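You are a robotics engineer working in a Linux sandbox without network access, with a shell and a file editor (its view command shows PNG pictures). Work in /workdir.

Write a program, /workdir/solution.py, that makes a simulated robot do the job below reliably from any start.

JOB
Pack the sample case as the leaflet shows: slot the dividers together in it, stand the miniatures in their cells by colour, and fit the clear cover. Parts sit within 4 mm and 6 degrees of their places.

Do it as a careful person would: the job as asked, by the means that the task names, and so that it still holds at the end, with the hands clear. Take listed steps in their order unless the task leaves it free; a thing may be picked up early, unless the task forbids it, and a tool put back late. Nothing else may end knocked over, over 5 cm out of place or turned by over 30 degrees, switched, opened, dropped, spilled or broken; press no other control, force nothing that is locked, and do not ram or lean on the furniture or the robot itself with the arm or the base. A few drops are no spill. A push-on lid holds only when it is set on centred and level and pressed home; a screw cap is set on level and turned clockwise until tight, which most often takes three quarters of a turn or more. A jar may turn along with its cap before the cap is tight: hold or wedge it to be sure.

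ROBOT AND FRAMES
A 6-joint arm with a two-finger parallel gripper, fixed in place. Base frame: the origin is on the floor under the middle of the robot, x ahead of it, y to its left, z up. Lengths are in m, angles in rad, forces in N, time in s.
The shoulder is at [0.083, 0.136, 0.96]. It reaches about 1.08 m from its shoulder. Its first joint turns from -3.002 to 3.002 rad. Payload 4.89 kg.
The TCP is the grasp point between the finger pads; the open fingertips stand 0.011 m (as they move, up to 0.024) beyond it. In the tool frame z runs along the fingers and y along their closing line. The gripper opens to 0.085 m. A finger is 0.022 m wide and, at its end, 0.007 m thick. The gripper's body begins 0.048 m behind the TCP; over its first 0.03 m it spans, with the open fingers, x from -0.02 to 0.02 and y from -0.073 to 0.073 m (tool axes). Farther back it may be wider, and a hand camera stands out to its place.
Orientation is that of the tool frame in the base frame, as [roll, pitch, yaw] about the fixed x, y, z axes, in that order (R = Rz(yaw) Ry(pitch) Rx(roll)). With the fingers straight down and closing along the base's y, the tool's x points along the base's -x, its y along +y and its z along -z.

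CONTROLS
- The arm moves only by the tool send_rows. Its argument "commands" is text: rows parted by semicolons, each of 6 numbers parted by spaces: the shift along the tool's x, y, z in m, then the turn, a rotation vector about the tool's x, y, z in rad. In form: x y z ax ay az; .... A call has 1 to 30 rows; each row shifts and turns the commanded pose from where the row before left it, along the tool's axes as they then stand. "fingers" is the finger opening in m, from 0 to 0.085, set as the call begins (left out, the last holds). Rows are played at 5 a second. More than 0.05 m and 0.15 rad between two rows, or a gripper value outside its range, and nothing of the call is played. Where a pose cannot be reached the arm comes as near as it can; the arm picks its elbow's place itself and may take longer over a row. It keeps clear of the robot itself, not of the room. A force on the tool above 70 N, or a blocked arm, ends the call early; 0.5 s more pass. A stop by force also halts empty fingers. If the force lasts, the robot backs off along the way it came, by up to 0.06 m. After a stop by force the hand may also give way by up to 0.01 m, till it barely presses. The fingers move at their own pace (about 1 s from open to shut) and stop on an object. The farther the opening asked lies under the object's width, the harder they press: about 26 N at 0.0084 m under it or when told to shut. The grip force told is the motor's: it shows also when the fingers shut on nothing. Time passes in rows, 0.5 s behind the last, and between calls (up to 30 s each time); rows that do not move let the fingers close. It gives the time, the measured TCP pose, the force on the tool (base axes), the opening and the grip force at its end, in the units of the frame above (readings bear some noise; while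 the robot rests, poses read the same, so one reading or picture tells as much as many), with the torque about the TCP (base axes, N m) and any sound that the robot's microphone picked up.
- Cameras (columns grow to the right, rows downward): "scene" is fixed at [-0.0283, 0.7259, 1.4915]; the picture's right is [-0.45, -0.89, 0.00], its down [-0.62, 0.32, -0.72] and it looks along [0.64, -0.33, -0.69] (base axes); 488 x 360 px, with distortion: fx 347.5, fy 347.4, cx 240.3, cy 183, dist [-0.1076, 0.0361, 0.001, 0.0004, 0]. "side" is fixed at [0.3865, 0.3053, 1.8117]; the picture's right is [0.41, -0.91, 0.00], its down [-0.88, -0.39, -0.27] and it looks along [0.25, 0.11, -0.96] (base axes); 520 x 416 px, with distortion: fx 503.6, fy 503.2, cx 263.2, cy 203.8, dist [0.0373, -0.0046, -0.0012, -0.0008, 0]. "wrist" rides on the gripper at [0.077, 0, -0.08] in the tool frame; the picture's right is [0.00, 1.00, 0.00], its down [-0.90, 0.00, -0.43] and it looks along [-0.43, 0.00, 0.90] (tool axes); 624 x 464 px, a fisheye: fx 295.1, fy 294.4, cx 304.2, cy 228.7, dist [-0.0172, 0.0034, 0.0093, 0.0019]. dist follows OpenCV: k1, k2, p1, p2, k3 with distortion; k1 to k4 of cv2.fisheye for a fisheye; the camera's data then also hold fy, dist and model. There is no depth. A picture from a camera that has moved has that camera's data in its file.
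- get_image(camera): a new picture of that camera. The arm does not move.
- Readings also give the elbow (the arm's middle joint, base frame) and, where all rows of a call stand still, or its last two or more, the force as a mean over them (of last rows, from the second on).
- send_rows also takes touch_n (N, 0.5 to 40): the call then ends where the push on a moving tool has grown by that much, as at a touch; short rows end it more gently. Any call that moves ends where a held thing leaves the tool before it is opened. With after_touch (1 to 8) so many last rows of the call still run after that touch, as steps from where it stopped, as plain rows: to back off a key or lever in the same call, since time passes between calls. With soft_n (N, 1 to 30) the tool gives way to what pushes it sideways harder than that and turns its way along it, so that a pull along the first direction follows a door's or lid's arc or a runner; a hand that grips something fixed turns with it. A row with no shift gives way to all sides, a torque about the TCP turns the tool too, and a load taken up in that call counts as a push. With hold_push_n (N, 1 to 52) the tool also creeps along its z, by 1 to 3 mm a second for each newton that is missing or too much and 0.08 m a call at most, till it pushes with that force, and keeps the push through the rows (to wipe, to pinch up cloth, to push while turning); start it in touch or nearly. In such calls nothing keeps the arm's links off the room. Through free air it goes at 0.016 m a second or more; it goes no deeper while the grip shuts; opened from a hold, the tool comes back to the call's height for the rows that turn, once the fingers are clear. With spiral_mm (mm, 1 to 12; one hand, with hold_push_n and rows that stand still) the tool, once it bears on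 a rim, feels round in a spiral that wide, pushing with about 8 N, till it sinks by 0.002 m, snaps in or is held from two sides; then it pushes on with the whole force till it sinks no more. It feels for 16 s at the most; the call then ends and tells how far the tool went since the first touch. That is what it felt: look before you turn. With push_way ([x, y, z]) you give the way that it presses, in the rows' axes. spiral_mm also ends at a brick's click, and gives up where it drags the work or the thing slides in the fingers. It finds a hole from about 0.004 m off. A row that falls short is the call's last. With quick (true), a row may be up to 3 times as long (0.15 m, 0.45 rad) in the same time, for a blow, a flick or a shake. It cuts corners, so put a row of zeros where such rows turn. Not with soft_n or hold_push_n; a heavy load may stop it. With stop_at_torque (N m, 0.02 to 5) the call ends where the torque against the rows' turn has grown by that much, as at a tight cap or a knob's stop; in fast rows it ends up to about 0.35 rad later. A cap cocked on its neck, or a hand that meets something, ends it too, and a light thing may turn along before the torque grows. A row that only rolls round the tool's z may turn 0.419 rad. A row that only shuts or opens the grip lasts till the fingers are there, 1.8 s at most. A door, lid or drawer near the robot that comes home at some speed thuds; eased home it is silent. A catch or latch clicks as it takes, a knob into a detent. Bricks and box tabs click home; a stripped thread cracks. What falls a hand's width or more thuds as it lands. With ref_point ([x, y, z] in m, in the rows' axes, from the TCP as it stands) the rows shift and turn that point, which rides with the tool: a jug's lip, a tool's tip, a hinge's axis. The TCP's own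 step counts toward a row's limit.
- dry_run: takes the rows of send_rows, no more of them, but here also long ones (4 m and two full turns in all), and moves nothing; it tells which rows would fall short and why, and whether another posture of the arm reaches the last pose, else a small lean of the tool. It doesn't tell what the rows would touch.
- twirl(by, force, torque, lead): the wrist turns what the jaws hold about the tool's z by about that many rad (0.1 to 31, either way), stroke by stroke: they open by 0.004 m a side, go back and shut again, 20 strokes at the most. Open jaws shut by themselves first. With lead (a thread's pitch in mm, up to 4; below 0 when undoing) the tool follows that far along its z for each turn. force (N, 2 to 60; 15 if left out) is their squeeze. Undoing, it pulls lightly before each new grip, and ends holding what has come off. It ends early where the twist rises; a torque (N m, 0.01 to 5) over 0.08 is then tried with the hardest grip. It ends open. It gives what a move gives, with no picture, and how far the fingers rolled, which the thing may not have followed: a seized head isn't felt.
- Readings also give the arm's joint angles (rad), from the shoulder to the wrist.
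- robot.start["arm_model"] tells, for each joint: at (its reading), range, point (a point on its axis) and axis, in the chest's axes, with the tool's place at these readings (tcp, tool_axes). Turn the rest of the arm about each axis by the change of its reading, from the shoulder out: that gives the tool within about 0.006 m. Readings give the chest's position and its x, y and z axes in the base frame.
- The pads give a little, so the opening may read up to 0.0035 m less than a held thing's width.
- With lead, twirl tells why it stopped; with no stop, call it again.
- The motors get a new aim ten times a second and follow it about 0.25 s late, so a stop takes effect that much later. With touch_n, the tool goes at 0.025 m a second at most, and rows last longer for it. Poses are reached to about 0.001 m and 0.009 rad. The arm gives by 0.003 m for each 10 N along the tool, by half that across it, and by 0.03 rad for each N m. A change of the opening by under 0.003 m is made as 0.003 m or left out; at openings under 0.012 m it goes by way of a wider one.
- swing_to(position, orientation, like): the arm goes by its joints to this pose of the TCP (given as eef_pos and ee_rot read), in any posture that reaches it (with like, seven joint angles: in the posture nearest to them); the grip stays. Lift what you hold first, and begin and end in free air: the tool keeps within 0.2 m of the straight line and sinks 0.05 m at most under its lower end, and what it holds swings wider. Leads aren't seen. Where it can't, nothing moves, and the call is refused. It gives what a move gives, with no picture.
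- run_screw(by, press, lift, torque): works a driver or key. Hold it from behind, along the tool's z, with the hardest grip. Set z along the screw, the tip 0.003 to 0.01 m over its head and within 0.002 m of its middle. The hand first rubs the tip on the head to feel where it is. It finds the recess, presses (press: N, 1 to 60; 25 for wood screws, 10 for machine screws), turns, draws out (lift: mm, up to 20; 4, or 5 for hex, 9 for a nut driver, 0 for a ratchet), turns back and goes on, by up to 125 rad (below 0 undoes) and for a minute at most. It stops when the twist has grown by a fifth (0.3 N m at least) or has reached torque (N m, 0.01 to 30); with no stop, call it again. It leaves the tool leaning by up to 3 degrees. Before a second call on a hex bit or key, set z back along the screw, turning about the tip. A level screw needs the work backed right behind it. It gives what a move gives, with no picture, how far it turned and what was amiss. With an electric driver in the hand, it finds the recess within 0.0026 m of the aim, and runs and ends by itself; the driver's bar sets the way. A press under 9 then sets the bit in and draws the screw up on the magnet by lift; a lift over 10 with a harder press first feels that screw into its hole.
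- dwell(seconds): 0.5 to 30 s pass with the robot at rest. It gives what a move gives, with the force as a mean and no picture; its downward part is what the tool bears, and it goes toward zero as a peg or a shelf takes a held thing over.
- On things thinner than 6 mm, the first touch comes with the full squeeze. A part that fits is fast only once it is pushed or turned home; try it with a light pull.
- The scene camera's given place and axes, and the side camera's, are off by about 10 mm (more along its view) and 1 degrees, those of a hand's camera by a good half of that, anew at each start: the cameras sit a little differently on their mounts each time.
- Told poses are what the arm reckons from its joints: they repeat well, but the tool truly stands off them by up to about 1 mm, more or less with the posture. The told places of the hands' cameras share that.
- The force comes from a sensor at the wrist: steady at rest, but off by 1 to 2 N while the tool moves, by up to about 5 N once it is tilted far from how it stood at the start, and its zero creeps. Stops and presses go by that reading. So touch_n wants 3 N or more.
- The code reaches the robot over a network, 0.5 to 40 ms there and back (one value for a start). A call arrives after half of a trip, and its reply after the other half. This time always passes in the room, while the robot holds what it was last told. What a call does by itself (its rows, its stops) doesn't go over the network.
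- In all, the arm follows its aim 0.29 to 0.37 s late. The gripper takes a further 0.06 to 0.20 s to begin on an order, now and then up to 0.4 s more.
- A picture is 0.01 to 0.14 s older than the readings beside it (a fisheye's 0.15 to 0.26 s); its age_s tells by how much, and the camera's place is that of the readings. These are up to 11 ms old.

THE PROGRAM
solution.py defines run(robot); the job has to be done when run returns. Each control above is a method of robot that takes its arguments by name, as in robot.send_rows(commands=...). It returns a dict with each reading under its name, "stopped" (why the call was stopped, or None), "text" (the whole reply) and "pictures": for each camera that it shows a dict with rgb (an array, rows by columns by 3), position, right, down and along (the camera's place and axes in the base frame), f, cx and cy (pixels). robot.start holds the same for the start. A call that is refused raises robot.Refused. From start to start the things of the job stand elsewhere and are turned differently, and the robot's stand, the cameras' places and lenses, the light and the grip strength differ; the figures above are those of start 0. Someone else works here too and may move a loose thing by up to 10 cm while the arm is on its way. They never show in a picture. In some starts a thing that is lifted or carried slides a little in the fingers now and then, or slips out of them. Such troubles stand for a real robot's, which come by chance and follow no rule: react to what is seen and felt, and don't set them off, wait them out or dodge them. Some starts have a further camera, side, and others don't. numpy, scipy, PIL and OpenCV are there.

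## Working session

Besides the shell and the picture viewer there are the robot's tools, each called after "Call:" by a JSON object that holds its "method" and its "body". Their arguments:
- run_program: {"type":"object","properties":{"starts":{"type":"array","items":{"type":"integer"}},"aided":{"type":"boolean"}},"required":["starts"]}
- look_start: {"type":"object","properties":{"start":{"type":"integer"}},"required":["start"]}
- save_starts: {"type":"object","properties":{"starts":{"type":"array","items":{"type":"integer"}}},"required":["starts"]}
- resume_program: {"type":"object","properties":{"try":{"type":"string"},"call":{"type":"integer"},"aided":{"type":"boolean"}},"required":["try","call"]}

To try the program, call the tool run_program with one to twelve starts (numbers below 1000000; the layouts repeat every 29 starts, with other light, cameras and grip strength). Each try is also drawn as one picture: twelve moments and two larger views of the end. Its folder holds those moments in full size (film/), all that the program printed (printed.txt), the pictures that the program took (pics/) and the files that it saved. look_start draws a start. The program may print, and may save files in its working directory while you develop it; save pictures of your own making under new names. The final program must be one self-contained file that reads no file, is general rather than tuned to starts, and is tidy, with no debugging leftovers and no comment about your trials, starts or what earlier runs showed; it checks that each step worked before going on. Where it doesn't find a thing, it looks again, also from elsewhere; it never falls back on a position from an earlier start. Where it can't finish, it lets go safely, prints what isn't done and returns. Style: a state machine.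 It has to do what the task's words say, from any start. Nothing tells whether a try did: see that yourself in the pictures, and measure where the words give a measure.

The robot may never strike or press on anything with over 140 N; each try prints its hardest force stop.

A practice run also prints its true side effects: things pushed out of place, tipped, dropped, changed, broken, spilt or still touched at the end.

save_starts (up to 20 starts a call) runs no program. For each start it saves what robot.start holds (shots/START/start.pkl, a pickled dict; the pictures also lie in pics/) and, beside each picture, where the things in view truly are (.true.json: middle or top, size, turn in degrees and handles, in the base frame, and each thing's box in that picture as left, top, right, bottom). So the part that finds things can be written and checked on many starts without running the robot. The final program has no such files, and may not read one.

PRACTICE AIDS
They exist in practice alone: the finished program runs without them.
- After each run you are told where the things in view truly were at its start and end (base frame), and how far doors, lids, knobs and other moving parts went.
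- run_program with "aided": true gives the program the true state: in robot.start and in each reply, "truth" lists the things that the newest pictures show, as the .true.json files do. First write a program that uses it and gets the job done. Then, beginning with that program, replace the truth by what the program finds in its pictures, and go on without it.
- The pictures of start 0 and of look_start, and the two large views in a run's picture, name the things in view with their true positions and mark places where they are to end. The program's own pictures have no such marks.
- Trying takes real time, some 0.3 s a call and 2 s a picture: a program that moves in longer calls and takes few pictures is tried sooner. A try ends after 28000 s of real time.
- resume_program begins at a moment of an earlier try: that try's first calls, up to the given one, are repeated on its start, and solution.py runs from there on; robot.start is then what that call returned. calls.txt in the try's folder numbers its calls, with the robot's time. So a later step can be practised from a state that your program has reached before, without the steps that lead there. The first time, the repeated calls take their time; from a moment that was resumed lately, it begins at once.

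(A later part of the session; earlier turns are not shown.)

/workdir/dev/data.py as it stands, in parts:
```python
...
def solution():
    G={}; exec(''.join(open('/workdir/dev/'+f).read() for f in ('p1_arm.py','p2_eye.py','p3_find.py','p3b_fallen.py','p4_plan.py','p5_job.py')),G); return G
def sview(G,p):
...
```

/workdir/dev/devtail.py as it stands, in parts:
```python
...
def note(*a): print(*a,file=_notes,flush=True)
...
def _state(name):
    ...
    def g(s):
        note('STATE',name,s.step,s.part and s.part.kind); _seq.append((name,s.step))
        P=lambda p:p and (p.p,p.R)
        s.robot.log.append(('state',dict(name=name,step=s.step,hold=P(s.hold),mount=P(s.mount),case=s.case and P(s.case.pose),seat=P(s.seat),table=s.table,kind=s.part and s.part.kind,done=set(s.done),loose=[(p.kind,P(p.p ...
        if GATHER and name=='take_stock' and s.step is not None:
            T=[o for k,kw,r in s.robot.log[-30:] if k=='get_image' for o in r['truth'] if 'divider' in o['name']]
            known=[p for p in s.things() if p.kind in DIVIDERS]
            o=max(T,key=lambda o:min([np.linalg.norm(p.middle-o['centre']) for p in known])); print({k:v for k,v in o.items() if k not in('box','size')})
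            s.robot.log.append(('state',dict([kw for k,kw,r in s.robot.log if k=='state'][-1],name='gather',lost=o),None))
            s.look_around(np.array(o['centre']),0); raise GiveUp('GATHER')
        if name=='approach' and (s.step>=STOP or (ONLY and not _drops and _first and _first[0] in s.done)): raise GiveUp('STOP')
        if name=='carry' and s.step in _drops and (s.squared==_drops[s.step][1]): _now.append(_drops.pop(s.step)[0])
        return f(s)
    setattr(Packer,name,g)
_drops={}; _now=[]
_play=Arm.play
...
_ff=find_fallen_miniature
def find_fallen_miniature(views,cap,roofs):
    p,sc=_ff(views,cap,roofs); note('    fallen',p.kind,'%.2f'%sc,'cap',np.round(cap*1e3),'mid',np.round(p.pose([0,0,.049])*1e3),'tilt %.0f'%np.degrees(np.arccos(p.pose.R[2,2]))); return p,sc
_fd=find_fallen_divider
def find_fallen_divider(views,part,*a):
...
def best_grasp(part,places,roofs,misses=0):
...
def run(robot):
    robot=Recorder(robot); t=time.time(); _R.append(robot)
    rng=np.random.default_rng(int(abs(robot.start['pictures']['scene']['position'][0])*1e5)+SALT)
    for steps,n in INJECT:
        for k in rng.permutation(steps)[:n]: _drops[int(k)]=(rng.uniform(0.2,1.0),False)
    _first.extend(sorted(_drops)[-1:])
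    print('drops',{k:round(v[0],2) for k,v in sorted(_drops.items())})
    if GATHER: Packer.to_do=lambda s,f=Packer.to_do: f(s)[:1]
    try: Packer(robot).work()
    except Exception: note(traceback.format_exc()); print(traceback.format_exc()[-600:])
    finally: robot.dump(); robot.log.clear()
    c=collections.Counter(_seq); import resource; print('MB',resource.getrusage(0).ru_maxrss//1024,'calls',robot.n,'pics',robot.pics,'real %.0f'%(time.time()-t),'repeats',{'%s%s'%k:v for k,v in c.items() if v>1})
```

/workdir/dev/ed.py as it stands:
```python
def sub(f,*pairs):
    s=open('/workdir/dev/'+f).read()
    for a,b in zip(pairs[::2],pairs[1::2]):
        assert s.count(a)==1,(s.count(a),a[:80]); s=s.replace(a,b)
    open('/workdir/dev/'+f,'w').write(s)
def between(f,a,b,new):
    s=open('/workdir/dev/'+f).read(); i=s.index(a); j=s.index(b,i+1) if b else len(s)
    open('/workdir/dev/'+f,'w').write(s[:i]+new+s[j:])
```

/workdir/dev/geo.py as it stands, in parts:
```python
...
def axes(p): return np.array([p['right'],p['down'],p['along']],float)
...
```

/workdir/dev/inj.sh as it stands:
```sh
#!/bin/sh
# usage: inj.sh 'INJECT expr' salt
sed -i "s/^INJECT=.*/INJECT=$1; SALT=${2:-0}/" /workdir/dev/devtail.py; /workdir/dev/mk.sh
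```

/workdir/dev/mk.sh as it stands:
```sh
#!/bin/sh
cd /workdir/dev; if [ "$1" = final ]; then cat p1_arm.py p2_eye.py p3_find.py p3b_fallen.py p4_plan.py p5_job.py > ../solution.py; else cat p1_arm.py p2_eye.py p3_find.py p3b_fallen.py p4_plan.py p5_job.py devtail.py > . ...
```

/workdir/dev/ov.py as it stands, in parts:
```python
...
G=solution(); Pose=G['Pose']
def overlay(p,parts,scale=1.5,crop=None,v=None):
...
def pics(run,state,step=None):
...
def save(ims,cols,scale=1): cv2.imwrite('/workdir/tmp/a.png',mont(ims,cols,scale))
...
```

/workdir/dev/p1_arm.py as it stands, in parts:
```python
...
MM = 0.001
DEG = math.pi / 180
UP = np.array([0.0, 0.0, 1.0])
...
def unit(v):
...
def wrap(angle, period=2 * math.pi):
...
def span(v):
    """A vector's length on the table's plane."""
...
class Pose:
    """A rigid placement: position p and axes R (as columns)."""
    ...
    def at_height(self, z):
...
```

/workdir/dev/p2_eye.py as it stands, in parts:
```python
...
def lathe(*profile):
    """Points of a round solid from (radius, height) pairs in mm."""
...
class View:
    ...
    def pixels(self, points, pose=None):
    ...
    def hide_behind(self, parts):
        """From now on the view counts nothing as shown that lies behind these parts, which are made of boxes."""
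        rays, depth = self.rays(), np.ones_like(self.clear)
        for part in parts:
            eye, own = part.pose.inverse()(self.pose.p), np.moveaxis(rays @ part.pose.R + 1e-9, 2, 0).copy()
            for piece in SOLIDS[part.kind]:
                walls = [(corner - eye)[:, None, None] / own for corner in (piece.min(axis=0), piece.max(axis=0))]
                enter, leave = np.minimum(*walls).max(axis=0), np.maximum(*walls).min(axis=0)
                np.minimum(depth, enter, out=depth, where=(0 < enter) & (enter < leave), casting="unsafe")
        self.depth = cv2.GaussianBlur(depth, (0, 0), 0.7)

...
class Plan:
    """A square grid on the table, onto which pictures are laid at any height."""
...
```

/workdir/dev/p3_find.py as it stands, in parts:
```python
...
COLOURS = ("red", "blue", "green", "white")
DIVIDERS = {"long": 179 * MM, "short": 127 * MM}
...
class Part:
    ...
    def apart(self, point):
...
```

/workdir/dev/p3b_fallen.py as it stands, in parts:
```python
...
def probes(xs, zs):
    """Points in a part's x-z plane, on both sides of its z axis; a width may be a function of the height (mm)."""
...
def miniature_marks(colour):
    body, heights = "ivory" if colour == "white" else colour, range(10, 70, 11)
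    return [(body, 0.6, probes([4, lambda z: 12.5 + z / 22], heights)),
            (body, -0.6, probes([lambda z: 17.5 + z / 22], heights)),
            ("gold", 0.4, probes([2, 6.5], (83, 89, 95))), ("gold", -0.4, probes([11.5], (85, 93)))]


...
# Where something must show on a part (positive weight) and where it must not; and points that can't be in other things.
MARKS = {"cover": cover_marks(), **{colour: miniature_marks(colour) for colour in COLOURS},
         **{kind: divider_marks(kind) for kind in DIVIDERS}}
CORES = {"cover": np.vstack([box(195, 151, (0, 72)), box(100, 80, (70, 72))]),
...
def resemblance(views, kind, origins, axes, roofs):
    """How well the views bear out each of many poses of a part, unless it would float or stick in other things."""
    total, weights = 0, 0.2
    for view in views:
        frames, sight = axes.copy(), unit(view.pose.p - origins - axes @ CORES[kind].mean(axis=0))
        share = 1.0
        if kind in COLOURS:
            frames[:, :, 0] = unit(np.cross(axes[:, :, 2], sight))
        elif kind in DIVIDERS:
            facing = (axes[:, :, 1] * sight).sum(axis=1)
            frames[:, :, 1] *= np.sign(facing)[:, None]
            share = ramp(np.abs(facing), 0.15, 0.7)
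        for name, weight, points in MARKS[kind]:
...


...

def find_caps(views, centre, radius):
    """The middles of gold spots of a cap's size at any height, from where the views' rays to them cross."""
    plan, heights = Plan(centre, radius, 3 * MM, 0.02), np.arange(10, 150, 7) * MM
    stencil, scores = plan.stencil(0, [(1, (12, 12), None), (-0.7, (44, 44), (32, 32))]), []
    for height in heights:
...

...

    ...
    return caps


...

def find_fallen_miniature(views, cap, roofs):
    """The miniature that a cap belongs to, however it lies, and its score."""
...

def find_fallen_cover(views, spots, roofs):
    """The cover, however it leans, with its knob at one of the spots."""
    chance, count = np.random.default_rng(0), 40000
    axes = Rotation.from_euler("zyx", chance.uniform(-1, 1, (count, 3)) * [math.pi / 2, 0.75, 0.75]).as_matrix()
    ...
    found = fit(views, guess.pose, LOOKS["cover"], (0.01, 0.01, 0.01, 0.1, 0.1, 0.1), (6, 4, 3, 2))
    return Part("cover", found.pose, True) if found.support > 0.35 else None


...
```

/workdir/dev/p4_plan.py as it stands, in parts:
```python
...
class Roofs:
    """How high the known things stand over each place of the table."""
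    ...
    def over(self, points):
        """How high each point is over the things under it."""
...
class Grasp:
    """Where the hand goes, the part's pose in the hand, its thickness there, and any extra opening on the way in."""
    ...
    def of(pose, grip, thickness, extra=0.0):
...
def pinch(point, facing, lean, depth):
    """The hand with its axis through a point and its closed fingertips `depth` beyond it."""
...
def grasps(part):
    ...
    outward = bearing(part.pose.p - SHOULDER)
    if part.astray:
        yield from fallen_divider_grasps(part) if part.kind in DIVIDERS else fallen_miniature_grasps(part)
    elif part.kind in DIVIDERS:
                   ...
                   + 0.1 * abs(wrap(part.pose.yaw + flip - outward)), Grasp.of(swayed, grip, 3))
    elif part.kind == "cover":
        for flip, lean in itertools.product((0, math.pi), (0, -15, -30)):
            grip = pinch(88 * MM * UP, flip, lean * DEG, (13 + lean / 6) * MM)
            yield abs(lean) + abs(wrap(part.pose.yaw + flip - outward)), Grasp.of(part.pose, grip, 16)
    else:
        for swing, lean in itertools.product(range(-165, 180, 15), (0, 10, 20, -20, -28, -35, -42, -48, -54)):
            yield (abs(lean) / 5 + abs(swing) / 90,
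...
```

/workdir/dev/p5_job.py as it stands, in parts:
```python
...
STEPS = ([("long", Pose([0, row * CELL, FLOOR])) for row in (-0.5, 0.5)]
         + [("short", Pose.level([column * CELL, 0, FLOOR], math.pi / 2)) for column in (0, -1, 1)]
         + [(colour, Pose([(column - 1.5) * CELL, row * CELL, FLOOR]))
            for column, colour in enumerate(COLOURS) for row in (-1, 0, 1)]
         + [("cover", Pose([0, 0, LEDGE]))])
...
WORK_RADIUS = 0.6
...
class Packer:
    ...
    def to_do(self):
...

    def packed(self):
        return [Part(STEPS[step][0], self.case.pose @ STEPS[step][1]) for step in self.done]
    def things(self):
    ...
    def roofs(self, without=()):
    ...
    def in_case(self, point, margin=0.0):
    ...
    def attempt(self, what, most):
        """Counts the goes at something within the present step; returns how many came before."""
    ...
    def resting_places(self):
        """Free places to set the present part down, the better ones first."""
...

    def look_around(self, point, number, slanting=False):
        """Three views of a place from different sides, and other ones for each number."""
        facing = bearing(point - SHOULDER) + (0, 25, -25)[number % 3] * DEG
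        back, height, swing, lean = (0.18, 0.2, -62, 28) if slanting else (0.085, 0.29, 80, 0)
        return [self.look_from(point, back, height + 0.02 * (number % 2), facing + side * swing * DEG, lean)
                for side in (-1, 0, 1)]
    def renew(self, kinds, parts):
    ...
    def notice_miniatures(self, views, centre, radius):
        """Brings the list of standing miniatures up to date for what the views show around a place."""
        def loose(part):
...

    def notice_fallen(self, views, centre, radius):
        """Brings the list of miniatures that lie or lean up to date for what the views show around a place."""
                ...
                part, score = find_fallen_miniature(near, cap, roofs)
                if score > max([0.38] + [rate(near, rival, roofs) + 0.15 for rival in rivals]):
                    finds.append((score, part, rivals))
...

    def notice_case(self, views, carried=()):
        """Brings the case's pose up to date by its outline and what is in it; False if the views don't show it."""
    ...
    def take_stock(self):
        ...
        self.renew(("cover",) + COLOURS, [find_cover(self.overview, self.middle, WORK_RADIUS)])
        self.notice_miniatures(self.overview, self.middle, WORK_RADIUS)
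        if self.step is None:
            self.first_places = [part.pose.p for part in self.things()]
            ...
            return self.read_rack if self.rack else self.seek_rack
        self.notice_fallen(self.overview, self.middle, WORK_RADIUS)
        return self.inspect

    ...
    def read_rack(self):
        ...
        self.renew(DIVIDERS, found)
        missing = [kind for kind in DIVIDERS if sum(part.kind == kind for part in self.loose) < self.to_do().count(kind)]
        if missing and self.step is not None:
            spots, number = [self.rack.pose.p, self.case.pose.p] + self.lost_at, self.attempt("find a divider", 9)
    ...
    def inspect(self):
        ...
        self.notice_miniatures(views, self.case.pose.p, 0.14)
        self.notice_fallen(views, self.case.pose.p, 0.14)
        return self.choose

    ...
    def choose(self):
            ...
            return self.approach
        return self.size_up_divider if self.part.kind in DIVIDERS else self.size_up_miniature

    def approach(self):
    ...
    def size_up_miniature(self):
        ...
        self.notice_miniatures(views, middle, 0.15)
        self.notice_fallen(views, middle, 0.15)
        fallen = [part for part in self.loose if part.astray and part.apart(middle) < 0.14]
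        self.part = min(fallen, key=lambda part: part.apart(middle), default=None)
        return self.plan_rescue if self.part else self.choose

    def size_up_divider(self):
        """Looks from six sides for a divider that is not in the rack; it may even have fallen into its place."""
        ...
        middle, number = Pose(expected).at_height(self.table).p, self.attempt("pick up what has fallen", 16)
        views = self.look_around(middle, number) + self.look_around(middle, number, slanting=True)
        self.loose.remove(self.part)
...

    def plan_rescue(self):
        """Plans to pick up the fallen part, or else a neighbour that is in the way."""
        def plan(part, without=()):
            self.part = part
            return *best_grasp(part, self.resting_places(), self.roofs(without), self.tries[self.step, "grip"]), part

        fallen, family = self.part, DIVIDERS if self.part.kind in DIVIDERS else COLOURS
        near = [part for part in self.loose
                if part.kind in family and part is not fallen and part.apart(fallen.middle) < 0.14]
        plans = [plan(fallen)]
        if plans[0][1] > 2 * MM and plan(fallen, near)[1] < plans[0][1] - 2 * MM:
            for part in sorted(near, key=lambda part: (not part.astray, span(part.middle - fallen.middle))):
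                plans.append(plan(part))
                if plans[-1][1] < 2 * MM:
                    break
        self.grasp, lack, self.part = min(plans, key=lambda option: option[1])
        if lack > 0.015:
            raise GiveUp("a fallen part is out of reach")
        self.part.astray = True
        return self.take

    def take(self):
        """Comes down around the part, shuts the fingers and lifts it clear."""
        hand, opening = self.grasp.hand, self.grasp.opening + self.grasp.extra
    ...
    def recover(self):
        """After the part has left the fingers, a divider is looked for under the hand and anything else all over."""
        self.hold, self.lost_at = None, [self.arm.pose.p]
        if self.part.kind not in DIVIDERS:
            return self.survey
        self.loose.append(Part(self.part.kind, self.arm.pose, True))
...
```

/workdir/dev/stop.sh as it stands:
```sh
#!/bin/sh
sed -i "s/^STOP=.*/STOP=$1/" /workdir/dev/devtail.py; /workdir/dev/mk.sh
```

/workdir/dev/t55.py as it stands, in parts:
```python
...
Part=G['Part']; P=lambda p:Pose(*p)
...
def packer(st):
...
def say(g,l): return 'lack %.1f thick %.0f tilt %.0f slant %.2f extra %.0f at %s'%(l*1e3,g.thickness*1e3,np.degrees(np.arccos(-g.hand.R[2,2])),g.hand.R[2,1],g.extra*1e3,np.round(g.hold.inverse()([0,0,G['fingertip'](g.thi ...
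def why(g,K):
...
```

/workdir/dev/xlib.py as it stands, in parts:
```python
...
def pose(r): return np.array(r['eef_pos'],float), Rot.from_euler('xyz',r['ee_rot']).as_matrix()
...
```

```bash
cd /workdir/dev; cat > t58.py <<'E'
from t55 import *
true=np.array([.688,.475,.795])
P=pics('026_start6','inspect',10); ims=[]
for g in (0,3):
    st=P[g]['state']; K=packer(st); K.part=None; V=[sview(G,p) for p in P[g:g+3]]; roofs=K.roofs(); out=[]
    cap=K.case.pose(G['STEPS'][10][1].p)+[0,0,0.012]
    p,sc=G['find_fallen_miniature'](V,cap,roofs); print(np.round(p.pose.p*1e3),np.round(p.pose.R[:,2],2))
    for q,v in zip(P[g:g+3],V):
        c=v.pixels(true).astype(int); crop=(max(0,c[0]-70),max(0,c[1]-70),max(0,c[0]-70)+140,max(0,c[1]-70)+140)
        ims.append(overlay(q,[(p.pose,[G['BOTTLE']]),(p.pose,[G['lathe']((15,0))])],2.5,crop))
save(ims,3)
E
python3 t58.py
```

```text
[664. 479. 852.] [ 0.2   0.04 -0.98]
[662. 485. 842.] [ 0.41 -0.13 -0.9 ]
```

View /workdir/tmp/a.png

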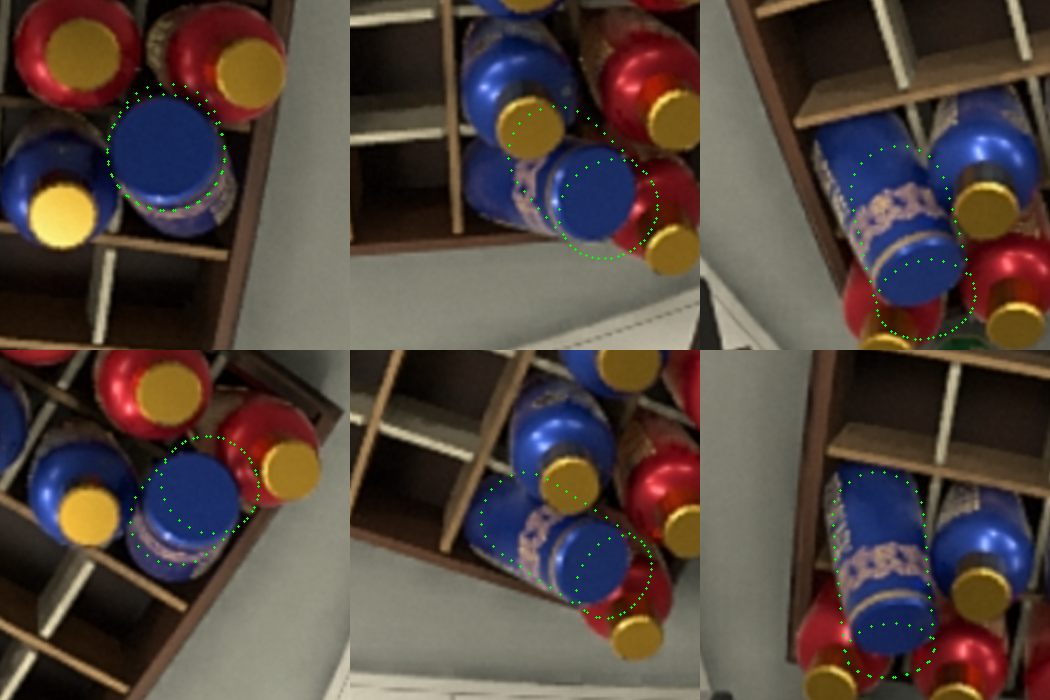

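```bash
cd /workdir/dev; cat > t58.py <<'E'
from t55 import *
true=np.array([.688,.475,.795])
P=pics('026_start6','inspect',10); pr=G['probes']; M0=dict(G['MARKS'])
for mode in (1,2,3):
  for c in G['COLOURS']:
        body="ivory" if c == "white" else c; h=(2,10,21,32,43,54,65)
        if mode==2: G['MARKS'][c]=[(body, 0.6, pr([4, lambda z: 12.5 + z / 22], h)),(body, -0.6, np.vstack([pr([lambda z: 17.5 + z / 22], h),pr([5,12],(-12,))]))]+M0[c][2:]
        if mode==3: G['MARKS'][c]=[(body, 0.6, np.vstack([M0[c][0][2],G['lathe']((12,0))[::4]])),M0[c][1]]+M0[c][2:]
  for g in range(0,15,3):
    st=P[g]['state']; K=packer(st); K.part=None; V=[sview(G,p) for p in P[g:g+3]]; roofs=K.roofs(); out=[]
    for v in V: v.hide_behind([K.case]+K.packed())
    for k in (10,12,13):
        cap=K.case.pose(G['STEPS'][k][1].p)+[0,0,0.012]
        p,sc=G['find_fallen_miniature'](V,cap,roofs)
        out.append('%s %.2f'%(p.kind,sc)+(' %s tilt %.0f base %s'%(np.round((p.middle-true)*1e3),np.degrees(np.arccos(p.pose.R[2,2])),np.round(p.pose.p*1e3)) if k==10 else ''))
    print(mode,g,*out,sep=' | ')
E
python3 t58.py
```

```text
1 | 0 | blue 0.46 [-6.  3. -1.] tilt 157 base [664. 484. 839.] | blue 0.34 | blue 0.39
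1 | 3 | blue 0.53 [-10.   0.   3.] tilt 156 base [663. 488. 842.] | blue 0.13 | blue 0.39
1 | 6 | blue 0.56 [-15.   5.   7.] tilt 170 base [665. 479. 850.] | blue 0.15 | blue 0.43
1 | 9 | blue 0.51 [-11.   7.  -1.] tilt 166 base [666. 485. 842.] | blue 0.29 | blue 0.38
1 | 12 | blue 0.53 [-9.  0.  5.] tilt 156 base [663. 488. 845.] | blue 0.15 | blue 0.37
2 | 0 | blue 0.51 [-3. -0. -4.] tilt 151 base [664. 486. 833.] | blue 0.32 | blue 0.35
2 | 3 | blue 0.51 [-10.   1.   1.] tilt 157 base [664. 489. 841.] | blue 0.25 | blue 0.34
2 | 6 | blue 0.51 [-16.   5.   4.] tilt 171 base [665. 478. 847.] | blue 0.23 | blue 0.21
2 | 9 | blue 0.52 [-10.  -3.  -1.] tilt 154 base [665. 490. 839.] | blue 0.32 | blue 0.36
2 | 12 | blue 0.55 [-6. -3. -3.] tilt 153 base [667. 488. 835.] | blue 0.18 | blue 0.33
3 | 0 | blue 0.58 [ 1. -2. -4.] tilt 153 base [668. 480. 835.] | blue 0.19 | blue 0.33
3 | 3 | blue 0.51 [-6. -0. -6.] tilt 161 base [667. 481. 836.] | blue 0.21 | blue 0.36
3 | 6 | blue 0.54 [-10.   5.  -3.] tilt 165 base [666. 478. 840.] | blue 0.18 | blue 0.31
3 | 9 | blue 0.50 [-4.  1. -5.] tilt 158 base [665. 480. 835.] | blue 0.19 | blue 0.28
3 | 12 | blue 0.55 [-5. -1. -3.] tilt 159 base [666. 481. 837.] | blue 0.22 | blue 0.37
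```

```bash
cd /workdir/dev; cat > e.py <<'E'
from ed import *
sub('p3b_fallen.py','''    return [(body, 0.6, probes([4, lambda z: 12.5 + z / 22], heights)),
''','''    return [(body, 0.6, np.vstack([probes([4, lambda z: 12.5 + z / 22], heights), lathe((12, 0))[::4]])),
''','''            frames[:, :, 0] = unit(np.cross(axes[:, :, 2], sight))
''','''            frames[:, :, 0] = unit(np.cross(axes[:, :, 2], sight))
            frames[:, :, 1] = np.cross(axes[:, :, 2], frames[:, :, 0])
''','''def find_caps(views, centre, radius):
    """The middles of gold spots of a cap's size at any height, from where the views' rays to them cross."""
    plan, heights = Plan(centre, radius, 3 * MM, 0.02), np.arange(10, 150, 7) * MM
''','''def find_caps(views, centre, radius, highest=0.15):
    """The middles of gold spots of a cap's size at any height, from where the views' rays to them cross."""
    plan, heights = Plan(centre, radius, 3 * MM, 0.02), np.arange(0.01, highest, 7 * MM)
''','''def find_fallen_miniature(views, cap, roofs):''','''def find_fallen_miniature(views, cap, roofs, colours=COLOURS):''',
'''for colour in COLOURS}
    colour = max(COLOURS, key''','''for colour in colours}
    colour = max(colours, key''',
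'''def find_fallen_cover(views, spots, roofs):
    """The cover, however it leans, with its knob at one of the spots."""
''','''def find_fallen_cover(views, centre, roofs):
    """The cover near a place, however it leans, searched for around gold spots that may be its knob."""
    spots = [spot for spot in find_caps(views, centre, 0.18, 0.2) if roofs.over(spot) > 5 * MM]
    if not spots:
        return None
''','''    return Part("cover", found.pose, True) if found.support > 0.35 else None
''','''    astray = found.pose.R[2, 2] < 0.999 or found.pose.p[2] > centre[2] + 4 * MM
    return Part("cover", found.pose, astray) if found.support > 0.45 else None
''')
sub('p2_eye.py','''behind these parts, which are made of boxes."""''','''behind the boxes around these parts' pieces."""''')
sub('p4_plan.py','''    if part.astray:
        yield from''','''    if part.kind == "cover":
        for flip, lean in itertools.product((0, math.pi), (0, -15, -30)):
            grip = pinch(88 * MM * UP, flip, lean * DEG, (13 + lean / 6) * MM)
            yield abs(lean) + abs(wrap(part.pose.yaw + flip - outward)), Grasp.of(part.pose, grip, 16)
    elif part.astray:
        yield from''','''    elif part.kind == "cover":
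        for flip, lean in itertools.product((0, math.pi), (0, -15, -30)):
            grip = pinch(88 * MM * UP, flip, lean * DEG, (13 + lean / 6) * MM)
            yield abs(lean) + abs(wrap(part.pose.yaw + flip - outward)), Grasp.of(part.pose, grip, 16)
    else:''','''    else:''')
sub('p5_job.py','''    def packed(self):''','''    def missing(self, kinds):
        return [kind for kind in kinds if sum(part.kind == kind for part in self.loose) < self.to_do().count(kind)]

    def packed(self):''',
'''        missing = [kind for kind in DIVIDERS if sum(part.kind == kind for part in self.loose) < self.to_do().count(kind)]
''','''        missing = self.missing(DIVIDERS)
''',
'''    def notice_fallen(self, views, centre, radius):''','''    def notice_fallen(self, views, centre, radius, least=0.38):''',
'''max([0.38] + [rate''','''max([least] + [rate''',
'''        self.notice_fallen(self.overview, self.middle, WORK_RADIUS)
''','''        if self.missing(COLOURS):
            self.notice_fallen(self.overview, self.middle, WORK_RADIUS, 0.27)
''',
'''        self.notice_fallen(views, self.case.pose.p, 0.14)
''','''        if self.missing(COLOURS):
            self.notice_fallen(views, self.case.pose.p, 0.14)
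            self.notice_upended(views)
''',
'''        self.notice_fallen(views, middle, 0.15)
''','''        self.notice_fallen(views, middle, 0.15)
        if self.in_case(middle, 0.03):
            self.notice_upended(views)
''',
'''    def notice_case(self''','''    def notice_upended(self, views):
        """Looks whether a missing miniature stands on its head in a cell, which hides its cap."""
        for view in views:
            view.hide_behind([self.case] + self.packed())
        roofs = Roofs(self.things(), self.table)
        caps = [self.case.pose(spot.p) + 0.012 * UP for kind, spot in STEPS if kind in COLOURS]
        part, score = max((find_fallen_miniature(views, cap, roofs, [colour]) for cap in caps if roofs.over(cap) > 0
                           for colour in self.missing(COLOURS)), key=lambda find: find[1], default=(None, 0))
        if score > 0.4 and part.pose.R[2, 2] < -0.7:
            self.loose.append(part)

    def notice_case(self''',
'''        return self.size_up_divider if self.part.kind in DIVIDERS else self.size_up_miniature
''','''        if self.part.kind == "cover":
            return self.size_up_cover
        return self.size_up_divider if self.part.kind in DIVIDERS else self.size_up_miniature
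''',
'''    def size_up_divider(self):''','''    def size_up_cover(self):
        """Looks at the fallen cover from three sides."""
        middle = Pose(self.part.middle).at_height(self.table).p
        views = self.look_around(middle, self.attempt("pick up what has fallen", 16), 0.11, 0.35)
        self.part = find_fallen_cover(views, middle, self.roofs())
        self.renew(("cover",), [self.part])
        if not self.part:
            return self.survey
        return self.plan_rescue if self.part.astray else self.choose

    def size_up_divider(self):''',
'''    def look_around(self, point, number, slanting=False):''','''    def look_around(self, point, number, back=0.085, height=0.29, swing=80, lean=0):''',
'''        back, height, swing, lean = (0.18, 0.2, -62, 28) if slanting else (0.085, 0.29, 80, 0)
''','',
'''self.look_around(middle, number, slanting=True)''','''self.look_around(middle, number, 0.18, 0.2, -62, 28)''',
'''        """After the part has left the fingers, a divider is looked for under the hand and anything else all over."""
        self.hold, self.lost_at = None, [self.arm.pose.p]
        if self.part.kind not in DIVIDERS:
''','''        """After the part has left the fingers, it is looked for under the hand; a miniature may have rolled anywhere."""
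        self.hold, self.lost_at = None, [self.arm.pose.p]
        if self.part.kind in COLOURS:
''',
'''        self.notice_miniatures(self.overview, self.middle, WORK_RADIUS)
''','''        if self.missing(["cover"]) and self.to_do()[0] == "cover":
            self.loose.append(Part("cover", Pose(self.case.pose.p if self.lost_at == [] else self.lost_at.pop()), True))
        self.notice_miniatures(self.overview, self.middle, WORK_RADIUS)
''')
sub('p5_job.py','''Pose(self.case.pose.p if self.lost_at == [] else self.lost_at.pop())''','''Pose(self.lost_at.pop() if self.lost_at else self.case.pose.p)''')
sub('devtail.py','''def find_fallen_miniature(views,cap,roofs):
    p,sc=_ff(views,cap,roofs); note(''','''def find_fallen_miniature(views,cap,roofs,*a):
    p,sc=_ff(views,cap,roofs,*a); (a and sc<0.3) or note(''','''_fd=find_fallen_divider''','''_fc=find_fallen_cover
def find_fallen_cover(*a):
    p=_fc(*a); note('    fallen cover',p and (np.round(p.pose.p*1e3),'tilt %.0f'%np.degrees(np.arccos(p.pose.R[2,2])),p.astray)); return p
_fd=find_fallen_divider''')
E
python3 e.py; cat > t58.py <<'E'
from t55 import *
P=pics('026_start6','inspect',10)
for g in range(0,9,3):
    st=P[g]['state']; K=packer(st); V=[sview(G,p) for p in P[g:g+3]]; K.loose=[p for p in K.loose if p.kind!='blue']; t=time.time()
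    K.notice_upended(V); p=K.loose[-1]; print(p.kind,p.astray,np.round(p.pose.p*1e3),np.round(p.pose.R[:,2],2),time.time()-t); K.part=p
    gr,l=G['best_grasp'](p,K.resting_places(),K.roofs()); print(say(gr,l),'phi %.0f'%np.degrees(np.arccos(-gr.hold.R[2,2]))); why(gr,K)
E
python3 t58.py
```

```text
blue True [666. 480. 835.] [ 0.43 -0.08 -0.9 ] 1.034512996673584
lack 29.9 thick 31 tilt 24 slant 0.00 extra 0 at [-1. -0. 21.] phi 130
      open 48 worst -28.9 at [ 0. 28. 21.] roof 106 short 29.9      open 35 worst -28.3 at [-6. 26. 22.] roof 106 short 29.3 seat [1228. 1228. 1228.   15.   10.    0.]
blue True [667. 479. 838.] [ 0.29 -0.09 -0.95] 0.9456663131713867
lack 29.2 thick 31 tilt 57 slant -0.26 extra 0 at [-2. -0. 13.] phi 115
      open 48 worst -27.8 at [11. 24.  8.] roof 106 short 28.8      open 35 worst -28.2 at [11. 22. 10.] roof 106 short 29.2 seat [1007. 1007. 1007.    0.   15.    0.]
blue True [667. 479. 839.] [ 0.28  0.07 -0.96] 0.9681429862976074
lack 29.0 thick 31 tilt 34 slant -0.08 extra 0 at [-1. -0. 13.] phi 130
      open 48 worst -21.6 at [ 0. 32. 21.] roof 106 short 22.6      open 35 worst -22.7 at [ 0. 26. 22.] roof 106 short 23.7 seat [1228. 1228. 1228.   20.   22.    5.]
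```

```bash
cd /workdir/dev; cat > e.py <<'E'
from ed import *
between('p5_job.py','    def plan_rescue(self):','        self.grasp, lack, self.part = min(plans','''    def plan_rescue(self):
        """Plans to pick up the fallen part, or else the neighbour that is most in its way."""
        def plan(part, without=()):
            self.part = part
            return *best_grasp(part, self.resting_places(), self.roofs(without), self.tries[self.step, "grip"]), part

        def turn_to_go(part):
            return round(plan(fallen, [part])[1] / (4 * MM)), not part.astray, span(part.middle - fallen.middle)

        fallen, family = self.part, DIVIDERS if self.part.kind in DIVIDERS else COLOURS
        plans = [plan(fallen)]
        if plans[0][1] > 2 * MM:
            for step, part in zip(list(self.done), self.packed()):
                if part.kind in COLOURS and fallen.kind in COLOURS and part.apart(fallen.middle) < 0.075:
                    self.done.remove(step)
                    self.loose.append(part)
            near = [part for part in self.loose
                    if part.kind in family and part is not fallen and part.apart(fallen.middle) < 0.14]
            for part in sorted(near, key=turn_to_go) if plan(fallen, near)[1] < plans[0][1] - 2 * MM else ():
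                plans.append(plan(part))
                if plans[-1][1] < 2 * MM:
                    break
''')
E
python3 e.py; cat > t58.py <<'E'
from t55 import *
P=pics('026_start6','inspect',10)
for g in range(0,6,3):
    st=P[g]['state']; K=packer(dict(st,done=set(st['done']))); V=[sview(G,p) for p in P[g:g+3]]; K.loose=[p for p in K.loose if p.kind!='blue']
    K.notice_upended(V); p=K.loose[-1]
    for k in range(5):
        K.part=p; t=time.time(); K.plan_rescue(); print(K.part.kind,np.round(K.part.pose.p*1e3),say(K.grasp,0),'%.0fs'%(time.time()-t))
        if K.part is p: why(K.grasp,K); break
        K.loose.remove(K.part)
E
python3 t58.py
```

```text
blue [658. 447. 749.] lack 0.0 thick 18 tilt 0 slant 0.00 extra 0 at [ 0.  0. 82.] 27s
blue [666. 480. 835.] lack 0.0 thick 31 tilt 43 slant -0.22 extra 0 at [-2. -0. 13.] 5s
      open 48 worst 5.1 at [ -6. -24.  21.] roof 88 short 0.0      open 35 worst 2.4 at [ -6. -18.  22.] roof 88 short 0.0 seat [1007. 1007. 1007.    0.   16.    0.]
blue [658. 447. 749.] lack 0.0 thick 18 tilt 0 slant 0.00 extra 0 at [ 0.  0. 82.] 82s
blue [667. 479. 838.] lack 0.0 thick 31 tilt 50 slant -0.15 extra 0 at [-2. -0. 13.] 10s
      open 48 worst 10.3 at [102.  20. -70.] roof 54 short 0.0      open 35 worst 1.7 at [-11.  26.  22.] roof 88 short 0.0 seat [1007. 1007. 1007.    0.   15.    0.]
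```

```bash
cd /workdir/dev; cat > e.py <<'E'
from ed import *
sub('devtail.py','''_now.append(_drops.pop(s.step)[0])
''','''
            _now.append(_drops.pop(s.step)[0])
            if s.step==17 and _more: _drops[17]=(_more.pop(),False)
''','_drops={}; _now=[]','_drops={}; _now=[]; _more=[]',
'''(rng.uniform(0.2,1.0),False)''','''(rng.uniform(0.15,0.45 if rng.random()<0.7 or k==17 else 1.0),False)
    _more.append(rng.uniform(0.3,0.8))''')
E
python3 e.py; ./inj.sh '[(range(5,17),5),(range(17,18),1)]' 9
```

```text
1965 ../solution.py
```

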